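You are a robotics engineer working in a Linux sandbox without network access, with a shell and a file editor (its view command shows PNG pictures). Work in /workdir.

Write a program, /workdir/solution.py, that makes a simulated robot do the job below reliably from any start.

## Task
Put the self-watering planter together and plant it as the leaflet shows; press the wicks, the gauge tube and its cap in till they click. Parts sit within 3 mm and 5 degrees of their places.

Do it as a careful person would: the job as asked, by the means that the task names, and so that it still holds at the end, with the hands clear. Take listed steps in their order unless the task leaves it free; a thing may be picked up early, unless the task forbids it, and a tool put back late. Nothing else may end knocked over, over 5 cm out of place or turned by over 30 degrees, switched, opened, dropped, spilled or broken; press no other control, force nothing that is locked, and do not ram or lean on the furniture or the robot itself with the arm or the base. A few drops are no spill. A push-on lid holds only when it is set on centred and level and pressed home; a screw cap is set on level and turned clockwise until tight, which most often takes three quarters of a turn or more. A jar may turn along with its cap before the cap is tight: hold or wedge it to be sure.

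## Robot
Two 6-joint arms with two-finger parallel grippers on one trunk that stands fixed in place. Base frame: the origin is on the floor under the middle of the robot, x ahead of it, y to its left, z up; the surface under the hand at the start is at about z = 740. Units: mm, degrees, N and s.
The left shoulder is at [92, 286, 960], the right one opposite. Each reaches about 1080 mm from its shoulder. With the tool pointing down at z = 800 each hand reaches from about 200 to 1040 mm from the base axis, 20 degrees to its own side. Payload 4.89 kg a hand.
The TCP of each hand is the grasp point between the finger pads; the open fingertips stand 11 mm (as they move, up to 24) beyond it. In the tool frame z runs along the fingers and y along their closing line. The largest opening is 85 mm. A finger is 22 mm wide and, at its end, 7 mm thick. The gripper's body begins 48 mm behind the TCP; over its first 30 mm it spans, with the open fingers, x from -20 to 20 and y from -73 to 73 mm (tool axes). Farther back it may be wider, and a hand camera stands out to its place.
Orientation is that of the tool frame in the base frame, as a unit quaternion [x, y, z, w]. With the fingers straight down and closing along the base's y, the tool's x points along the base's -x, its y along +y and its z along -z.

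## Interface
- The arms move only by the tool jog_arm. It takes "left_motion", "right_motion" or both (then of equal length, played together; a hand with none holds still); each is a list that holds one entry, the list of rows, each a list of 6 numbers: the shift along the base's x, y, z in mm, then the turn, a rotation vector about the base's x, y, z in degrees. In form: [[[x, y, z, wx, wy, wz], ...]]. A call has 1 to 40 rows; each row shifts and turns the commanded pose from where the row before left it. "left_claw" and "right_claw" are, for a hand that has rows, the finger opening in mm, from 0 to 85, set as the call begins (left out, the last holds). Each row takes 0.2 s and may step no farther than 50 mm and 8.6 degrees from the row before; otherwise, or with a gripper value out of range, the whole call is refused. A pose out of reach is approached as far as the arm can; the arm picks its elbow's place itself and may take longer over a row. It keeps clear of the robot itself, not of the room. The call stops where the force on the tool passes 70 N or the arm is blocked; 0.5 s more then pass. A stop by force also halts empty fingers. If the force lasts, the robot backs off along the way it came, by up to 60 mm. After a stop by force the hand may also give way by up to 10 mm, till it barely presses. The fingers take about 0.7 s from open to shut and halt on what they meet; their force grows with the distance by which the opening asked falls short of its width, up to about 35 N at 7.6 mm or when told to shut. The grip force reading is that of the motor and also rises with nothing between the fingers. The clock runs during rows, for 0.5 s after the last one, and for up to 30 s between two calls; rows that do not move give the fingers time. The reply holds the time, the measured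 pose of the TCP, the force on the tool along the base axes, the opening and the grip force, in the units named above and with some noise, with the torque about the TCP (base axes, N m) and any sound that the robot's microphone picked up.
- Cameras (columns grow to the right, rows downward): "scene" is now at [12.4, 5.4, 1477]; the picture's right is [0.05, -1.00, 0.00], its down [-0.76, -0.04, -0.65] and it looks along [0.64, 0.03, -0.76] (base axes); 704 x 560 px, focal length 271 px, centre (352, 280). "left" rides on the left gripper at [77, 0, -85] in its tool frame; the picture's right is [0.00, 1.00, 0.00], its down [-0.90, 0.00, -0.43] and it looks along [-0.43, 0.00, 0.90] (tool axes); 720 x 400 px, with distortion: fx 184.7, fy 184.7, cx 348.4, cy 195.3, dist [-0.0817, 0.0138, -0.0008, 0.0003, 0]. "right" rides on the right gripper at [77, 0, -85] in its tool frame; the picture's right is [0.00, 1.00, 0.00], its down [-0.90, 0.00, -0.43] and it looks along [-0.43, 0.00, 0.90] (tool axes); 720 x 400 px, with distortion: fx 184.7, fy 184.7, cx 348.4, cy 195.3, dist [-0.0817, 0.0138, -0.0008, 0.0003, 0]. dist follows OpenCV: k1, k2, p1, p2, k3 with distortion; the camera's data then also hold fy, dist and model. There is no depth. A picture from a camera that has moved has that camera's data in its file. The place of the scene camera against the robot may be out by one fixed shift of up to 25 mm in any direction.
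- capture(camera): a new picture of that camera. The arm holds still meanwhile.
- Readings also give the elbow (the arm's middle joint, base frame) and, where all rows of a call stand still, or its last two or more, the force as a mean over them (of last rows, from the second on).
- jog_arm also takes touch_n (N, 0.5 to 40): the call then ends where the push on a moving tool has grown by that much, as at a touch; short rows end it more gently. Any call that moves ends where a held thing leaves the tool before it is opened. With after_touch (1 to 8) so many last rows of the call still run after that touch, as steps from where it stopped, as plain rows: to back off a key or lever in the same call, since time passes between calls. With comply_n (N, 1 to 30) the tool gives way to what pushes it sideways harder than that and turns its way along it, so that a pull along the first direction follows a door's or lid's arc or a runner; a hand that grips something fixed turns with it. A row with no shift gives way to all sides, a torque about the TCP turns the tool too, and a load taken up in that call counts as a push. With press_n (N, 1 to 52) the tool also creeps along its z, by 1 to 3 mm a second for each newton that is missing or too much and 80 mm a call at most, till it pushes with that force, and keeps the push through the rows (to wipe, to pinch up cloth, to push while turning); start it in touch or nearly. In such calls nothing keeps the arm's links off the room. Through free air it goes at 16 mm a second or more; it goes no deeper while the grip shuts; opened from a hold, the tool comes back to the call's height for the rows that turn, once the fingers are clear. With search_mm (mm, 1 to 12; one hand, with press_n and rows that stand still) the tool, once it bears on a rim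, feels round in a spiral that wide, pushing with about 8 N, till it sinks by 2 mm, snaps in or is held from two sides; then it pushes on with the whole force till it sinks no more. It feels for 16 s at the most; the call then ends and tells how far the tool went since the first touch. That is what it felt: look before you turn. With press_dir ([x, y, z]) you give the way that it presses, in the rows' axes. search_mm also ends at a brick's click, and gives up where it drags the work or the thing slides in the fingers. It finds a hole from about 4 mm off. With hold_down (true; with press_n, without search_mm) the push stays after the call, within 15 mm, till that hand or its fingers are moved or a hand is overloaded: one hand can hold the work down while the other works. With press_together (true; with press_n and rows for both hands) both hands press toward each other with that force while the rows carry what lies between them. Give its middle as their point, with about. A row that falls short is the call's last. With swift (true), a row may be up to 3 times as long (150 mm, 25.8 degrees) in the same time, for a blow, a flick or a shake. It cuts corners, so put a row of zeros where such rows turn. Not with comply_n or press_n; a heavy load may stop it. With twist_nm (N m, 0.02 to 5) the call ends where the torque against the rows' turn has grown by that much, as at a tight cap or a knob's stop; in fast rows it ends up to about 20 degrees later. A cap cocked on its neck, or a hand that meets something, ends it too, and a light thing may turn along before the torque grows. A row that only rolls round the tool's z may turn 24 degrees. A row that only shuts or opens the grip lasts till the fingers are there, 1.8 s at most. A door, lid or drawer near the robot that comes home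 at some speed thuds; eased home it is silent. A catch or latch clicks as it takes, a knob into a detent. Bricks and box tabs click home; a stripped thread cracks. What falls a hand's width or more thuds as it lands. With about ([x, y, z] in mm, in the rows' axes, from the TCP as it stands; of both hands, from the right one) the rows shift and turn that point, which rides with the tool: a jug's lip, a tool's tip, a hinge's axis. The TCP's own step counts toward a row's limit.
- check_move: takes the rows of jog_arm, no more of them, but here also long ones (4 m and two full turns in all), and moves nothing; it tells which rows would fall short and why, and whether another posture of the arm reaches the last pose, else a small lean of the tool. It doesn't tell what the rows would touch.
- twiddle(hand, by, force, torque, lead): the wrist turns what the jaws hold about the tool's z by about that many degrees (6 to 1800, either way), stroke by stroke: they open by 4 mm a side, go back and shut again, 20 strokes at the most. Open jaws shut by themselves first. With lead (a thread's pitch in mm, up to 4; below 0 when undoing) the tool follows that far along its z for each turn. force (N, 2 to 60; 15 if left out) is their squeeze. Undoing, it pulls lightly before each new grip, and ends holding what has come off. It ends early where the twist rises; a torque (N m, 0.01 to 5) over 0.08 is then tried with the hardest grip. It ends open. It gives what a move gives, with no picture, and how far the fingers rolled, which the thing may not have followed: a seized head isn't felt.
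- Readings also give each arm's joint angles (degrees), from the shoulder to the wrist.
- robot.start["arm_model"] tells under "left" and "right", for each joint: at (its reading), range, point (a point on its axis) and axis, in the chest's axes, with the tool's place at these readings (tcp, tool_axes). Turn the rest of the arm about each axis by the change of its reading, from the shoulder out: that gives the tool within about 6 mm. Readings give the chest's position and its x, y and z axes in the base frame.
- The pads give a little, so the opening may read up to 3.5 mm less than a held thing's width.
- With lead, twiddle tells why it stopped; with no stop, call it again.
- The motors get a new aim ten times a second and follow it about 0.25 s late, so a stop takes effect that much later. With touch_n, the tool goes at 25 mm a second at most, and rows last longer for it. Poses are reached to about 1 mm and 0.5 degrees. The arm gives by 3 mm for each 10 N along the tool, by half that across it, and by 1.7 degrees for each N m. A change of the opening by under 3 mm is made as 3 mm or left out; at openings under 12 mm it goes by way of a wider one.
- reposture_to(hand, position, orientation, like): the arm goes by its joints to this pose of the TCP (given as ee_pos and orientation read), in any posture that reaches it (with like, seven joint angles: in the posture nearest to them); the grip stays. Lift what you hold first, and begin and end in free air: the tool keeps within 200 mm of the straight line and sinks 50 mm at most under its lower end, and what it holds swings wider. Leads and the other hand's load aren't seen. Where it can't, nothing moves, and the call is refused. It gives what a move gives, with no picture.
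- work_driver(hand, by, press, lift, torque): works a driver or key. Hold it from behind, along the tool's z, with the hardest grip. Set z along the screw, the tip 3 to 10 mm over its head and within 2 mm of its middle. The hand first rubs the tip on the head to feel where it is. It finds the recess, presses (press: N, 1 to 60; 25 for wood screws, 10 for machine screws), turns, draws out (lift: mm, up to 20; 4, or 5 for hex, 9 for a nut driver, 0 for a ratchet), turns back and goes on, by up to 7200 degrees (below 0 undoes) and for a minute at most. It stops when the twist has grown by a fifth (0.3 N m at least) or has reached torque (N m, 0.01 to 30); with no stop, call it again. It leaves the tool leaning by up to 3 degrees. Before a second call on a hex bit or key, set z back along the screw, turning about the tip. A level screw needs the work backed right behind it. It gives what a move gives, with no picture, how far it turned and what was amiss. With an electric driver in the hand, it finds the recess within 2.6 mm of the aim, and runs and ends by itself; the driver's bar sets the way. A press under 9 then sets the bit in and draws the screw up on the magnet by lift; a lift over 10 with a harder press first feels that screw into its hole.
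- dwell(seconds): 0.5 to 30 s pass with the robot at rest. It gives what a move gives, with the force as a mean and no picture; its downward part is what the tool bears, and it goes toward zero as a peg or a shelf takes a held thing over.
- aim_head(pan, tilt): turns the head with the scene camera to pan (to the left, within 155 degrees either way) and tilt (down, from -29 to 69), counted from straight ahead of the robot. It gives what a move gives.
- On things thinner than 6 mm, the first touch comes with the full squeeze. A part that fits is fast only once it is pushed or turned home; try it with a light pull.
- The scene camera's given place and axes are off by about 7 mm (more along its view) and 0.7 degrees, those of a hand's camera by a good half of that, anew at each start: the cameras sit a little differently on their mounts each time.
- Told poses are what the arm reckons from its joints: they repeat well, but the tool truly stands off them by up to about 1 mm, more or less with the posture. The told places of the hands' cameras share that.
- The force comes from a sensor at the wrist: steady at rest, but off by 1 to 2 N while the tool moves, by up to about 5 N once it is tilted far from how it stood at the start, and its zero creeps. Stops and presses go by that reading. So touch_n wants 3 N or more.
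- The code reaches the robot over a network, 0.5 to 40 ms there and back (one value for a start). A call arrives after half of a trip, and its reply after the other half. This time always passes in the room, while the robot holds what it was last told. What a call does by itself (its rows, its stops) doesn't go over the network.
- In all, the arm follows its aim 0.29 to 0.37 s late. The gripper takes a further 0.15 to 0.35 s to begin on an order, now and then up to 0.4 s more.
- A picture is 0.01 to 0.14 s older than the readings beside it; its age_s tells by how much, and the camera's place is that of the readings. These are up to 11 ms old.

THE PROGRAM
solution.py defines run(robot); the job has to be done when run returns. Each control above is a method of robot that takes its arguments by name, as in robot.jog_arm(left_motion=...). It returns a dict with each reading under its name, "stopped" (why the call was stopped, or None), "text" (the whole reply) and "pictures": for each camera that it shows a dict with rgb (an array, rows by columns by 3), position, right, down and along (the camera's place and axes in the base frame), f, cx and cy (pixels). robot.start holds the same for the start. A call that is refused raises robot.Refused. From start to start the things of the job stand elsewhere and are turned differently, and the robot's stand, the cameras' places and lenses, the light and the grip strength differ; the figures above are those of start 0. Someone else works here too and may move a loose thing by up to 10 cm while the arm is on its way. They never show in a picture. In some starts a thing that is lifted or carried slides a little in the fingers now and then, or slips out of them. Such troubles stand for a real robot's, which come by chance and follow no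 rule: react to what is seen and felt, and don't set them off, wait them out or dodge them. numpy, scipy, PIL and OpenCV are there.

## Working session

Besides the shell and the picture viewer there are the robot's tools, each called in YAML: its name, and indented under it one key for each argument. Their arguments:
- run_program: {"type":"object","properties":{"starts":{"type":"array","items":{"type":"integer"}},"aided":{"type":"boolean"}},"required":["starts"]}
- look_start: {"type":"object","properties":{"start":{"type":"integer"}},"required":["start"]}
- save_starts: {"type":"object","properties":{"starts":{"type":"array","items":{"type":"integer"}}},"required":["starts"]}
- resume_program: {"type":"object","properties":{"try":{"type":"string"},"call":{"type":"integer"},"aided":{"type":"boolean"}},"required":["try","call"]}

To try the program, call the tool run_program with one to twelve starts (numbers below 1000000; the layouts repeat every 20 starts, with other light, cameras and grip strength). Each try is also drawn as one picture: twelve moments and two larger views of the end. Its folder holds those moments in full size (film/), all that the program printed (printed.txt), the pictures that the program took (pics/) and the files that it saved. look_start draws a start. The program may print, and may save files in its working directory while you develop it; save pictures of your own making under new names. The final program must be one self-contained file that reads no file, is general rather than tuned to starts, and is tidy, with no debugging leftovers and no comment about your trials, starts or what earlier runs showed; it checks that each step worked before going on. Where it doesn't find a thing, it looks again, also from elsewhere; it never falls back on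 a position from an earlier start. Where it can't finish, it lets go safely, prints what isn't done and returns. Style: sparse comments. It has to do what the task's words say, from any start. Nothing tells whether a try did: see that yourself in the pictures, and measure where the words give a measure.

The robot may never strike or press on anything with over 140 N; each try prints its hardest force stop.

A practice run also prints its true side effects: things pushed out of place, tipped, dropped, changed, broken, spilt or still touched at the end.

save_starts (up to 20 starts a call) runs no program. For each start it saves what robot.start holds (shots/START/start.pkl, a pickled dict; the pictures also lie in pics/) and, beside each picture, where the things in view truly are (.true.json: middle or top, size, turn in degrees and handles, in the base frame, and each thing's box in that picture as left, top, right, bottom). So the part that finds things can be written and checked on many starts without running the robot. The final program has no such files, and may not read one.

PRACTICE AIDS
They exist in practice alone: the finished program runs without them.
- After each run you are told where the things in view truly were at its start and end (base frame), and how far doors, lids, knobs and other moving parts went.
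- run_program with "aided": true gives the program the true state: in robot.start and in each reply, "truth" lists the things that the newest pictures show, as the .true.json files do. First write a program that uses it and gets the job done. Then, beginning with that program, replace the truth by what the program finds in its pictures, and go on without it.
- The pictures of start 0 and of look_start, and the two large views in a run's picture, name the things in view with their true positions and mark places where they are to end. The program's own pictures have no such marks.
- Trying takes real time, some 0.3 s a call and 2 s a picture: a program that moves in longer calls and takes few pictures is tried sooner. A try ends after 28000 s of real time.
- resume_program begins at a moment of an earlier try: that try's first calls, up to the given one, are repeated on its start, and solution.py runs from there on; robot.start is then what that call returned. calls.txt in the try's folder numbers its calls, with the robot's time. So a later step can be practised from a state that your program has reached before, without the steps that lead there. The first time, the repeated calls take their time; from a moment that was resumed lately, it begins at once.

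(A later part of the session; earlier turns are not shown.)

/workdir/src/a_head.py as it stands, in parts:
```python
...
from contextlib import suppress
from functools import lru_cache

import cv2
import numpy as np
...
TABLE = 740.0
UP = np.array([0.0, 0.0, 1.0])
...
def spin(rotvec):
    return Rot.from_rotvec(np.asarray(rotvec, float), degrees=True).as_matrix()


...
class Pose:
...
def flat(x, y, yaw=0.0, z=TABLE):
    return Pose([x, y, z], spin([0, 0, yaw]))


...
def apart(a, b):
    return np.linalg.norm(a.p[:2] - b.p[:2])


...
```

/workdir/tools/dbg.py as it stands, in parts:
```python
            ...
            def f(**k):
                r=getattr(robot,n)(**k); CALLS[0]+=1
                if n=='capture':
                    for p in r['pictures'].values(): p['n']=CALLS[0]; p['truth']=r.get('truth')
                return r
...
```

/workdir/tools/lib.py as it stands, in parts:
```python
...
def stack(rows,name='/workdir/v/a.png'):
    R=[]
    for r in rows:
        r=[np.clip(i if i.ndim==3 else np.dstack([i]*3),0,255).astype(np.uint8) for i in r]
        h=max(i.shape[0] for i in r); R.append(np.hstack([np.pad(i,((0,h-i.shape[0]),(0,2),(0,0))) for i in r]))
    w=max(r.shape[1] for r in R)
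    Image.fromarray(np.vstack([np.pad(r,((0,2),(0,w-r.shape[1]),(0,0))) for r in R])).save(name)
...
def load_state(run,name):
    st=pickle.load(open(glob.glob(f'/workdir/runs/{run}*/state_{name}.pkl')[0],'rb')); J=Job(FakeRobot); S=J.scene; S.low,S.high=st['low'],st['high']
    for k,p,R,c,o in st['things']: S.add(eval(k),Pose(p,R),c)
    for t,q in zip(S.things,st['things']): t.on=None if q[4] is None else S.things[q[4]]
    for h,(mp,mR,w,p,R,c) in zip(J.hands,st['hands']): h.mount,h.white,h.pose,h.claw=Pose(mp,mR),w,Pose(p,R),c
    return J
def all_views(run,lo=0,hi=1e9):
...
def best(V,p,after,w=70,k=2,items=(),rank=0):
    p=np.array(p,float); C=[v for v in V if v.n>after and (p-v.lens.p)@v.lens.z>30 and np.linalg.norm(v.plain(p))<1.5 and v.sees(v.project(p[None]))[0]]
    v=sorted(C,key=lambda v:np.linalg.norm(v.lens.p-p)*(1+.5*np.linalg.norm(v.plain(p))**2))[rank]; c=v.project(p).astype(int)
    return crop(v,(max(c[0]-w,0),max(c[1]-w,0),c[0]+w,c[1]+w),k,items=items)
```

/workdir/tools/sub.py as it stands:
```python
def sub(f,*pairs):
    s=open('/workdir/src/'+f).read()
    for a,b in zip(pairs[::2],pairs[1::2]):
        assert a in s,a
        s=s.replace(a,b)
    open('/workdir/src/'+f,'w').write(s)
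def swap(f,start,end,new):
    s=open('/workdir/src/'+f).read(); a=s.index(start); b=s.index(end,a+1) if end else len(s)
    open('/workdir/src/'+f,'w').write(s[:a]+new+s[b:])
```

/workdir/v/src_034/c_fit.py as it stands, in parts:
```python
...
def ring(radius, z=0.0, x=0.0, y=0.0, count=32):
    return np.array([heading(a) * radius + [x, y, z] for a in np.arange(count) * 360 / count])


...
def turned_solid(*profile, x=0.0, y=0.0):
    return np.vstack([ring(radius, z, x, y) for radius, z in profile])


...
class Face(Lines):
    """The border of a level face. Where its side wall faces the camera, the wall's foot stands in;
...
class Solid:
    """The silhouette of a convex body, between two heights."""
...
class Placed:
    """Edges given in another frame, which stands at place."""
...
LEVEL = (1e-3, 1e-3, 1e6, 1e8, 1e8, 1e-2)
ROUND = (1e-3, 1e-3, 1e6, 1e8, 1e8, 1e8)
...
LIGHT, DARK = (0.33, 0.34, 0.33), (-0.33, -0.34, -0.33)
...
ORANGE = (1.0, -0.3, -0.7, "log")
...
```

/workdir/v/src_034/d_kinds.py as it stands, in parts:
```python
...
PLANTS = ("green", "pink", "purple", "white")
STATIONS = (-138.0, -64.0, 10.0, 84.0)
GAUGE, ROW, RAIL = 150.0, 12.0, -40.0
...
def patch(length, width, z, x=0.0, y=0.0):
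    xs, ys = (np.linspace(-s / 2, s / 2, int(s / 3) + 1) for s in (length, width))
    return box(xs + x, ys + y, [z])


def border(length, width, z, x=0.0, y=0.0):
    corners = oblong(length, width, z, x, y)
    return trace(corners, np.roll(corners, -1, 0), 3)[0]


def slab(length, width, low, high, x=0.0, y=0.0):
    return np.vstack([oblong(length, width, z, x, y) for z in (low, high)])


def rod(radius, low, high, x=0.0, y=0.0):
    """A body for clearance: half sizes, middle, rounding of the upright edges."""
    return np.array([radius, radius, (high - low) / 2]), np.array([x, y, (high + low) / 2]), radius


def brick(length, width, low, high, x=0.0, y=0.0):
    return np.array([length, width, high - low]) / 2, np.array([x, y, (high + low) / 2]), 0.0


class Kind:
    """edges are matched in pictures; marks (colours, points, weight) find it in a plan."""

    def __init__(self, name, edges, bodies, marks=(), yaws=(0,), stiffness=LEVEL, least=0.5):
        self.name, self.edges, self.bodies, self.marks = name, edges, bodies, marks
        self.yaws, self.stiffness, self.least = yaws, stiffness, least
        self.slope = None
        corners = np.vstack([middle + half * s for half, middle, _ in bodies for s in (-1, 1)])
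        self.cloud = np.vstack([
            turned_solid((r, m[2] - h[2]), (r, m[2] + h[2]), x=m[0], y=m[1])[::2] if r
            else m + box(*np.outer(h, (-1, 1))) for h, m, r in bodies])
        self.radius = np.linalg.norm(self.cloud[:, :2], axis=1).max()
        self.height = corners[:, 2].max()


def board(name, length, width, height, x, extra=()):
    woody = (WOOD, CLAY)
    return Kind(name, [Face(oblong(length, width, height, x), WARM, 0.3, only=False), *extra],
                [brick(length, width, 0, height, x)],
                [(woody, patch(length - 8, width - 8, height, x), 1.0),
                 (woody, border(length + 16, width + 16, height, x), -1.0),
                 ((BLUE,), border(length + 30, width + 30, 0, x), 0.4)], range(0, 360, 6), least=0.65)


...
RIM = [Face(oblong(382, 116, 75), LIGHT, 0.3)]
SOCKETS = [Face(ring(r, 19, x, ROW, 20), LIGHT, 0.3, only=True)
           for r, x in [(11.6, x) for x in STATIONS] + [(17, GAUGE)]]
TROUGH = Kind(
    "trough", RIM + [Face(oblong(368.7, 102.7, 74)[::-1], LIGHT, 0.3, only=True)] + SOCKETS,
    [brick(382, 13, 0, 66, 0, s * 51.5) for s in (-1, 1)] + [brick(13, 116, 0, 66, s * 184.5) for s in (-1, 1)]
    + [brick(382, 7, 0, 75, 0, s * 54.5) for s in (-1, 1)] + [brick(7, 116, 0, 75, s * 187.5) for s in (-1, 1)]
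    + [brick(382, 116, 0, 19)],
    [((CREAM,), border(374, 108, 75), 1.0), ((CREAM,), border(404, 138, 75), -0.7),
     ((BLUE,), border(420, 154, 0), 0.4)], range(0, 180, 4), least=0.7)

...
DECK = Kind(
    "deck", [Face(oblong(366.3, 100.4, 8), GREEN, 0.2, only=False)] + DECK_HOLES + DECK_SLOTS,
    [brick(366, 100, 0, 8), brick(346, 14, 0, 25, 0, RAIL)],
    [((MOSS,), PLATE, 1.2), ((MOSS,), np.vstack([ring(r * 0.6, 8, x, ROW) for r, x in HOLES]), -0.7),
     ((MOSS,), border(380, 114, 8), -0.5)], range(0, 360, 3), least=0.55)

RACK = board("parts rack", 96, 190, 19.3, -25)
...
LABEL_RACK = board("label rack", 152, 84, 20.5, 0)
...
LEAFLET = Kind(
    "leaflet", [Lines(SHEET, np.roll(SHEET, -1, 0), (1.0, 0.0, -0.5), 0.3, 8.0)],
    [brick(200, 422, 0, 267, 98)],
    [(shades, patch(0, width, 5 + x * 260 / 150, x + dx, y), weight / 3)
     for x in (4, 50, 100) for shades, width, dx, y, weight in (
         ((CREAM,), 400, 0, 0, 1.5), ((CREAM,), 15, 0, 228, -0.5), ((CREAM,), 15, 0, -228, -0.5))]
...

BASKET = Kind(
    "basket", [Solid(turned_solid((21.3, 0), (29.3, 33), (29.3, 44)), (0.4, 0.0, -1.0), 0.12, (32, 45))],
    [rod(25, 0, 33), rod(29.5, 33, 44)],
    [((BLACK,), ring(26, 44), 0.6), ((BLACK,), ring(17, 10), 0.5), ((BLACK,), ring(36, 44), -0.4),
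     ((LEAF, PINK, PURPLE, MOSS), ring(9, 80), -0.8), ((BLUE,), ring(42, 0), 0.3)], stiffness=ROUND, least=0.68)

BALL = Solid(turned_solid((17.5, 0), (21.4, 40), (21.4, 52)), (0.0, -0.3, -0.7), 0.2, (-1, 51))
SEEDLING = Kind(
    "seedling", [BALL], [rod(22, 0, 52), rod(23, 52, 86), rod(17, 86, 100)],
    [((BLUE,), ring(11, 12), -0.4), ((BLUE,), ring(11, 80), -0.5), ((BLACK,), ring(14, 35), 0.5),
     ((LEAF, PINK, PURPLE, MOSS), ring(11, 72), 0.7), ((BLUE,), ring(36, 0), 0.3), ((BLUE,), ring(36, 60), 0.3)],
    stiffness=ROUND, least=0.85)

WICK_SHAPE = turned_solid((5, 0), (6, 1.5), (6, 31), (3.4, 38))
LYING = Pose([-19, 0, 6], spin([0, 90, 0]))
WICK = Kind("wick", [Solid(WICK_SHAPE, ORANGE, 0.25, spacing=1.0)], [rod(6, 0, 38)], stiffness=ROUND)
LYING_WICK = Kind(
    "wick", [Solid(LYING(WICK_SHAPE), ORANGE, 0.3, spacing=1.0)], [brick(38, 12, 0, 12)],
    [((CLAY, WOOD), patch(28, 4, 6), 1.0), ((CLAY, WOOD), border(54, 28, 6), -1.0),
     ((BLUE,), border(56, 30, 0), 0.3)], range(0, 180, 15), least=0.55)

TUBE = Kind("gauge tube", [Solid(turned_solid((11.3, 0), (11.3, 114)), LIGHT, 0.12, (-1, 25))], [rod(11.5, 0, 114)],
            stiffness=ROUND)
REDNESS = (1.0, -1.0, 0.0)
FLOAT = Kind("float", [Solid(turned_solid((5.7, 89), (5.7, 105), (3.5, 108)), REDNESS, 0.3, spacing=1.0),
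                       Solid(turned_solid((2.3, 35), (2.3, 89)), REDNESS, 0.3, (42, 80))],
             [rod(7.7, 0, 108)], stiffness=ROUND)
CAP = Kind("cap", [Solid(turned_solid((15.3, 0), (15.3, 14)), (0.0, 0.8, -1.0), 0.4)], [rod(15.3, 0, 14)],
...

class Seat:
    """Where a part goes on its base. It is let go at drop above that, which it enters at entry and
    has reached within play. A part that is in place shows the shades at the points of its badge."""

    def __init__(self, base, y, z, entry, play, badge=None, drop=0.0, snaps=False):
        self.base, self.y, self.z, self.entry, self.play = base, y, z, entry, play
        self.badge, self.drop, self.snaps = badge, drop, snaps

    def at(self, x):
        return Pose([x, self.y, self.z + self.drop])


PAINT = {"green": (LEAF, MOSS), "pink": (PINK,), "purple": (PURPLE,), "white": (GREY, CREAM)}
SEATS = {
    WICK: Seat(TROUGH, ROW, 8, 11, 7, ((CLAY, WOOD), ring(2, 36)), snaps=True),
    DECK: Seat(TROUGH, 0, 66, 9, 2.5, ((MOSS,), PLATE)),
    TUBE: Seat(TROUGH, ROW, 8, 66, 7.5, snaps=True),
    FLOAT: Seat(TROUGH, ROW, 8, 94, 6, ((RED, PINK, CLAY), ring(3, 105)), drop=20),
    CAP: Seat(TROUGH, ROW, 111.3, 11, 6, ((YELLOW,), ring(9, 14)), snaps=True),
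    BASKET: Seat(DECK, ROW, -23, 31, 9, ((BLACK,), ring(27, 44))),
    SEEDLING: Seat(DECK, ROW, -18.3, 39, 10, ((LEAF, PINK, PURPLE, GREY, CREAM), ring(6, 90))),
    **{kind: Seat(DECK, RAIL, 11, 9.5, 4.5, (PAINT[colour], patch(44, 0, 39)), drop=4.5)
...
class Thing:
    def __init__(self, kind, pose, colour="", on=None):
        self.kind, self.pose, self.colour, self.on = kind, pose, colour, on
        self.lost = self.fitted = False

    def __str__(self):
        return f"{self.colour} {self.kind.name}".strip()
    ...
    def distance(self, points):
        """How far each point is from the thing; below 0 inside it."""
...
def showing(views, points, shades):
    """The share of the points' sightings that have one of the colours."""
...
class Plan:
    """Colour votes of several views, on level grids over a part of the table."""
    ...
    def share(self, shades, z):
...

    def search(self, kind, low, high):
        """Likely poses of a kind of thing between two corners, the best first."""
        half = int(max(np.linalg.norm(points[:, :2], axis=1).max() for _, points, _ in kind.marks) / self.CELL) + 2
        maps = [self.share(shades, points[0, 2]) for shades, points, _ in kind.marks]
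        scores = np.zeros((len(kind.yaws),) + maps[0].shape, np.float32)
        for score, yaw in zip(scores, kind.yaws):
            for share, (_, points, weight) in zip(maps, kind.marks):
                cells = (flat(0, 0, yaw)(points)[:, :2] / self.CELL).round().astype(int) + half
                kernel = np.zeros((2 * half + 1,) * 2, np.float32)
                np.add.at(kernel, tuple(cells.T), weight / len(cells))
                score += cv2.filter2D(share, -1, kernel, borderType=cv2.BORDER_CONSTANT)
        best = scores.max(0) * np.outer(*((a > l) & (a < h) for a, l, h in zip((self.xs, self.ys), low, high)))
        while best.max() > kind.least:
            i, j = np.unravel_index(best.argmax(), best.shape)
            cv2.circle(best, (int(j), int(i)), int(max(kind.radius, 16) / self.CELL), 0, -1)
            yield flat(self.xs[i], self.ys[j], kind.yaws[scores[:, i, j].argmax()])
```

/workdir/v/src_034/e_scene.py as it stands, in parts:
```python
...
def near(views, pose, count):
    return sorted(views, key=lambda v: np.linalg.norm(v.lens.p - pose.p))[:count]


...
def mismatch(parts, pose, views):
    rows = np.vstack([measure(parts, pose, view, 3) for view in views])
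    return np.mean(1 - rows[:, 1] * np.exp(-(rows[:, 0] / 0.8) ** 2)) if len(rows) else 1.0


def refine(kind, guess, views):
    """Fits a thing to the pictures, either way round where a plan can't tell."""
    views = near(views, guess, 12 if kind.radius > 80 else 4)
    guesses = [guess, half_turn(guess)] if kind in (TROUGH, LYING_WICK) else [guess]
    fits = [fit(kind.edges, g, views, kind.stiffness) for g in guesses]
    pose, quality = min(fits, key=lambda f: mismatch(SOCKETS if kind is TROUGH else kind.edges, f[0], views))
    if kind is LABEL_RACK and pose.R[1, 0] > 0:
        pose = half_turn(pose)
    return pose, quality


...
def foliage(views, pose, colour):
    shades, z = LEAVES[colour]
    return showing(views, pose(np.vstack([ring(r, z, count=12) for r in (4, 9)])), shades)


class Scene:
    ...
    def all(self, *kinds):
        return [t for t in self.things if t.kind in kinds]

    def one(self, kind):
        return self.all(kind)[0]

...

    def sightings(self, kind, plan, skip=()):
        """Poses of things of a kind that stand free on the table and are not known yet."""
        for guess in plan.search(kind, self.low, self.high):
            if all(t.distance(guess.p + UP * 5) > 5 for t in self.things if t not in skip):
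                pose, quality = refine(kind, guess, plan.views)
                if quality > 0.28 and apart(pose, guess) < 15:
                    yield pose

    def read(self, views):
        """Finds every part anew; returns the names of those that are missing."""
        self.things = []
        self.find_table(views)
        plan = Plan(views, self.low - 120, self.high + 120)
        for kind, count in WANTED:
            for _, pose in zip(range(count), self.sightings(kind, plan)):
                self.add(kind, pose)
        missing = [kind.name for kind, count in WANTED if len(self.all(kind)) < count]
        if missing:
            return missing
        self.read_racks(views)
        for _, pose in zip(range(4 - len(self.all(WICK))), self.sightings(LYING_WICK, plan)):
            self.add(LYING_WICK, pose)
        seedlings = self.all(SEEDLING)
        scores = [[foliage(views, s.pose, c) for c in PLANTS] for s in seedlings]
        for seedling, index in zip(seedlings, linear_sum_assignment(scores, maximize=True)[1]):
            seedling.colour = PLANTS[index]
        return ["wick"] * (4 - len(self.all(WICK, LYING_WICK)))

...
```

View /workdir/v/a.png

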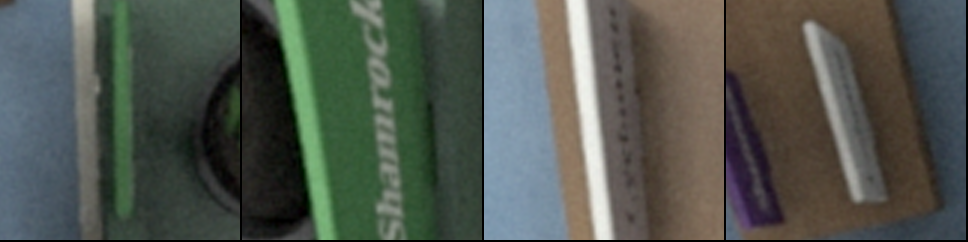

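```bash
cd /workdir && cat > /tmp/e.py <<'E'
exec(open('/workdir/tools/sub.py').read())
sub('d_kinds.py',
'''    """edges are matched in pictures; marks (colours, points, weight) find it in a plan."""

    def __init__(self, name, edges, bodies, marks=(), yaws=(0,), stiffness=LEVEL, least=0.5):
        self.name, self.edges, self.bodies, self.marks = name, edges, bodies, marks
        self.yaws, self.stiffness, self.least = yaws, stiffness, least
        self.slope = None
''','''    """edges are matched in pictures; marks (colours, points, weight) find it in a plan.
    Other things can come to lie on it at the height floor."""

    def __init__(self, name, edges, bodies, marks=(), yaws=(0,), stiffness=LEVEL, least=0.5, floor=None):
        self.name, self.edges, self.bodies, self.marks = name, edges, bodies, marks
        self.yaws, self.stiffness, self.least, self.floor = yaws, stiffness, least, floor
        self.upright, self.rest, self.rests, self.slope = self, Pose(), [self], None
''',
'''def board(''','''def fallen(kind, rest, edges, body, marks, yaws=range(0, 360, 10), **options):
    """A kind as it lies after a fall; rest is its upright frame in the new one."""
    other = Kind(kind.name, [Placed(part, rest) for part in edges], [body], marks, yaws, **options)
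    other.upright, other.rest = kind, rest
    kind.rests.append(other)
    return other


def tipped(angle, x, z):
    return Pose([x, 0, z], spin([0, angle, 0]))


def board(''',
"range(0, 360, 6), least=0.65)","range(0, 360, 6),\n                least=0.65, floor=height)",
"    + [brick(382, 116, 0, 19)],","    + [brick(382, 116, 0, 8)] + [rod(r, 0, 19, x, ROW) for r, x in SOCKET_SIZES],",
'''SOCKETS = [Face(ring(r, 19, x, ROW, 20), LIGHT, 0.3, only=True)
           for r, x in [(11.6, x) for x in STATIONS] + [(17, GAUGE)]]''',
'''SOCKET_SIZES = [(11.6, x) for x in STATIONS] + [(17, GAUGE)]
SOCKETS = [Face(ring(r, 19, x, ROW, 20), LIGHT, 0.3, only=True) for r, x in SOCKET_SIZES]''',
"range(0, 180, 4), least=0.7)","range(0, 180, 4), least=0.7, floor=8)",
"range(0, 360, 3), least=0.55)","range(0, 360, 3), least=0.55, floor=8)",
'''BASKET = Kind(
    "basket", [Solid(turned_solid((21.3, 0), (29.3, 33), (29.3, 44)), (0.4, 0.0, -1.0), 0.12, (32, 45))],''',
'''BASKET_SHAPE, SOOT = turned_solid((21.3, 0), (29.3, 33), (29.3, 44)), (0.4, 0.0, -1.0)
BASKET = Kind(
    "basket", [Solid(BASKET_SHAPE, SOOT, 0.12, (32, 45))],''',
'''stiffness=ROUND, least=0.68)
''','''stiffness=ROUND, least=0.68)
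LYING_BASKET = fallen(
    BASKET, tipped(75.5, -21, 20.6), [Solid(BASKET_SHAPE, SOOT, 0.12)], brick(58, 59, 0, 60),
    [((BLACK, GREY), patch(32, 36, 26), 0.5), ((BLACK, GREY), patch(4, 52, 29, 15), 0.5),
     ((BLACK,), np.vstack([patch(0, 44, 22, -29), patch(10, 0, 22, -17, 30), patch(10, 0, 22, -17, -30)]), -0.4),
     ((LEAF, PINK, PURPLE), patch(20, 20, 24, 42), -0.8), ((BLUE,), ring(48, 10), 0.3)], least=0.85)
UPTURNED_BASKET = fallen(
    BASKET, tipped(180, 0, 44), [Solid(BASKET_SHAPE, SOOT, 0.12)], rod(29.5, 0, 44),
    [((BLACK, GREY), ring(17, 44), 0.5), ((BLACK, GREY), ring(26, 6), 0.5), ((BLACK,), ring(36, 6), -0.4),
     ((LEAF, PINK, PURPLE, MOSS), ring(9, 80), -0.8), ((BLUE,), ring(42, 0), 0.3)], (0,), stiffness=ROUND, least=0.85)
''',
'''    stiffness=ROUND, least=0.85)

WICK_SHAPE''','''    stiffness=ROUND, least=0.85)
LYING_SEEDLING = fallen(
    SEEDLING, tipped(85, -50, 17.5), [Solid(BALL.cloud, BALL.mix, 0.2, (-1, 51))], brick(102, 45, 0, 47),
    [((BLACK, GREY, WOOD), patch(40, 26, 20, -24), 0.7), ((LEAF, PINK, PURPLE, MOSS), patch(20, 24, 23, 20), 0.7),
     ((BLACK,), border(68, 58, 20, -24), -0.4), ((BLUE,), border(124, 70, 10), 0.3)], least=0.85)

WICK_SHAPE''')
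swap('d_kinds.py','LYING = Pose','TUBE = ','''WICK = Kind("wick", [Solid(WICK_SHAPE, ORANGE, 0.25, spacing=1.0)], [rod(6, 0, 38)],
            [((CLAY, WOOD), ring(2, z), 0.5) for z in (8, 32)] + [((CLAY, WOOD), ring(20, 20), -1.0)],
            stiffness=ROUND, least=0.7)
LYING_WICK = fallen(
    WICK, tipped(90, -19, 6), [Solid(WICK_SHAPE, ORANGE, 0.3, spacing=1.0)], brick(38, 12, 0, 12),
    [((CLAY, WOOD), patch(28, 4, 6), 1.0), ((CLAY, WOOD), border(54, 28, 6), -1.0),
     ((BLUE,), border(56, 30, 0), 0.3)], range(0, 180, 15), least=0.55)

''')
swap('d_kinds.py','             [rod(7.7, 0, 108)], stiffness=ROUND)','class Seat','''             [rod(7.7, 0, 108)], [((RED, PINK), ring(2, 100), 0.7), ((RED, PINK), ring(0, 65), 0.3)], stiffness=ROUND)
LYING_FLOAT = fallen(
    FLOAT, tipped(91, -54, 7.7), FLOAT.edges, brick(108, 15.4, 0, 15.4),
    [((RED, PINK), patch(12, 4, 6, 44), 0.6), ((RED, PINK), patch(46, 0, 7, 8), 0.6),
     ((RED, PINK), border(120, 24, 7), -1.0), ((CREAM, GREY), patch(26, 6, 8, -36), 0.3)], range(0, 360, 5), least=0.8)
CAP = Kind("cap", [Solid(turned_solid((15.3, 0), (15.3, 14)), (0.0, 0.8, -1.0), 0.4)], [rod(15.3, 0, 14)],
           [((YELLOW,), ring(9, 14), 1.0), ((YELLOW,), ring(20, 14), -1.0)], stiffness=ROUND)

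PAINT = {"green": (LEAF, MOSS), "pink": (PINK,), "purple": (PURPLE,), "white": (GREY, CREAM)}
TINTS = dict(zip(PLANTS, ((-0.7, 1.0, -0.3), (0.5, -1.0, 0.5), (0.3, -1.0, 0.7), (0.0, 0.3, 0.7))))
PLAQUE = slab(56, 4, 16, 44)
LABELS = {colour: Kind("label", [Solid(PLAQUE, mix, 0.2, (16.5, 45))], [brick(56, 5, 16, 44), brick(14, 4, 0, 16)])
          for colour, mix in TINTS.items()}
FLAT_LABELS = [fallen(
    LABELS[colour], Pose([-22, 0, 2], [[0, 0, 1], [1, 0, 0], [0, 1, 0]]), [Solid(PLAQUE, mix, 0.2)], brick(44, 56, 0, 4),
    [(PAINT[colour], border(20, 48, 4, 8), 1.0), (PAINT[colour], patch(8, 6, 4, -14), 0.3),
     (PAINT[colour], border(56, 68, 4), -0.7)], least=0.85)
    for colour, mix in {**TINTS, "green": (-0.3, 1.0, -0.7), "white": (0.6, 0.4, 0.0)}.items()]


''')
sub('d_kinds.py','''PAINT = {"green": (LEAF, MOSS), "pink": (PINK,), "purple": (PURPLE,), "white": (GREY, CREAM)}
SEATS''','SEATS',
"((LEAF, PINK, PURPLE, GREY, CREAM), ring(6, 90))),","((LEAF, MOSS, PINK, PURPLE, GREY, CREAM, BLUE),\n                                              turned_solid((4, 72), (9, 72)))),",
'''    def __init__(self, kind, pose, colour="", on=None):
        self.kind, self.pose, self.colour, self.on = kind, pose, colour, on
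        self.lost = self.fitted = False
''','''    def __init__(self, kind, pose, colour="", on=None):
        self.kind, self.pose, self.colour, self.on = kind, pose, colour, on
        self.lost = self.fitted = False
        self.loose = on is None or kind is CAP
''',
'''    def search(self, kind, low, high):
        """Likely poses of a kind of thing between two corners, the best first."""''',
'''    def search(self, kind, low, high, floor=0.0):
        """Likely poses of a kind of thing between two corners, the best first."""''',
"self.share(shades, points[0, 2])","self.share(shades, round(floor + points[0, 2], 1))",
"kind.yaws[scores[:, i, j].argmax()])","kind.yaws[scores[:, i, j].argmax()], TABLE + floor)")
swap('e_scene.py','    def sightings(','    def read(','''    def sightings(self, kind, plan, skip=(), base=None):
        """Poses of things of a kind that stand free on the table, or on a base, and are not known yet."""
        floor = base.pose.p[2] - TABLE + base.kind.floor if base else 0.0
        for guess in plan.search(kind, self.low, self.high, floor):
            free = all(t.distance(guess.p + UP * 5) > 4.5 for t in self.things if t not in skip and not t.lost)
            if free and (base is None or base.distance(guess.p - UP) < 0):
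                pose, quality = refine(kind, guess, plan.views)
                if quality > 0.28 and apart(pose, guess) < 15:
                    yield pose

    def recognise(self, thing, plan, skip):
        """The kind, pose and base that best explain where a missing thing is, or None."""
        small = thing.kind.radius < 70
        bases = [None] + [t for t in self.things if small and t.kind.floor and apart(t.pose, thing.pose) < 450]
        found = []
        for kind in (k for k in thing.kind.upright.rests if k.marks):
            for base in bases:
                for pose in islice(self.sightings(kind, plan, skip, base), 4):
                    body = pose * kind.rest
                    if kind.upright is not SEEDLING or foliage(plan.views, body, thing.colour) > 0.1:
                        found.append((misfit(kind, pose, plan.views), kind, pose, base))
                        note("~ candidate", found[-1][0], kind.upright.rests.index(kind), pose.p, pose.yaw, base)  #DBG
        return min(found, key=lambda f: f[0])[1:] if found else None

''')
sub('e_scene.py','''def refine(''','''def misfit(kind, pose, views):
    """Lower where the outline and the colours agree better with the pictures."""
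    views = near(views, pose, 4)
    colour = sum(weight * showing(views, pose(points), shades) for shades, points, weight in kind.marks)
    return mismatch(kind.edges, pose, views) - colour / sum(max(weight, 0) for _, _, weight in kind.marks)


def refine(''')
sub('a_head.py',"from functools import lru_cache\n","from functools import lru_cache\nfrom itertools import islice\n")
E
python /tmp/e.py; cat > /tmp/t.py <<'E'
exec(open('/workdir/tools/lib.py').read())
V=list(all_views('039'))
def note(*a): print('    ',*[np.round(x,2) if isinstance(x,(float,np.ndarray)) else x for x in a[1:]])
J=load_state('035_start10','tube'); S=J.scene; S.things=[t for t in S.things if t.kind in(TROUGH,DECK,RACK,LABEL_RACK,LEAFLET) or t.kind is WICK]
def go(kind,colour,p,lo,hi,reach=60):
    t=Thing(kind,flat(*p),colour); W=[v for v in V if lo<v.n<hi and not v.name and v.lens.p[2]>1000]; t0=time.time()
    print(t,p,len(W)); r=S.recognise(t,Plan(W,np.array(p)-reach,np.array(p)+reach),[])
    return best(W,(*p,760),0,42,2,items=[(r[0].edges,r[1])] if r else ()) if W else np.zeros((9,9))
R=[go(FLOAT,'',(409,262),238,250),go(CAP,'',(332,-25),256,268),go(BASKET,'',(322,-2),274,288),go(BASKET,'',(375,-162),292,306),go(BASKET,'',(312,144),310,324),go(BASKET,'',(554,188),455,470),go(BASKET,'',(556,296),238,250)]
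R2=[go(SEEDLING,'purple',(505,459),406,420),go(SEEDLING,'green',(606,201),455,470),go(SEEDLING,'pink',(404,311),506,520),go(SEEDLING,'white',(251,526),548,570),go(FLOAT,'',(510,281),455,470)]
R3=[go(LABELS['green'],'green',(555,362),455,470),go(LABELS['pink'],'pink',(513,331),455,470),go(LABELS['white'],'white',(559,290),455,470)]
stack([R,R2+R3[:2],R3[2:]])
E
python /tmp/t.py
```

```text
float (409, 262) 3
     -0.71 0 [408.08 261.69 740.  ] 0.0 None
cap (332, -25) 3
     -0.39 0 [355.81  -9.57 740.  ] 0.0 None
basket (322, -2) 3
     -0.75 2 [320.51  -0.92 740.  ] -0.0 None
basket (375, -162) 3
     -0.68 1 [ 373.94 -160.75  740.  ] -18.91 None
basket (312, 144) 3
     -0.92 2 [310.33 144.91 740.  ] -0.0 None
basket (554, 188) 3
     -0.23 0 [551.99 188.79 740.  ] -0.0 None
     0.04 2 [553.67 179.84 740.  ] -0.0 None
     0.03 2 [585.46 211.73 740.  ] -0.0 None
basket (556, 296) 3
     -0.6 0 [553.38 296.3  740.  ] 0.0 None
     -0.06 1 [559.83 292.89 740.  ] 127.76 None
     -0.21 1 [542.02 302.52 740.  ] -23.54 None
     -0.05 2 [561.92 298.83 740.  ] 0.0 None
purple seedling (505, 459) 3
     -0.21 1 [510.26 458.79 740.  ] 5.67 None
green seedling (606, 201) 3
     -0.31 1 [604.49 201.31 740.  ] -45.19 None
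pink seedling (404, 311) 3
white seedling (251, 526) 2
     -0.53 1 [251.26 525.1  740.  ] 157.36 None
float (510, 281) 3
green label (555, 362) 3
     -0.59 1 [553.88 361.11 740.  ] 60.55 None
pink label (513, 331) 3
     -0.68 1 [511.57 330.86 740.  ] 139.44 None
white label (559, 290) 3
     -0.45 1 [558.03 290.91 740.  ] 136.54 None
```

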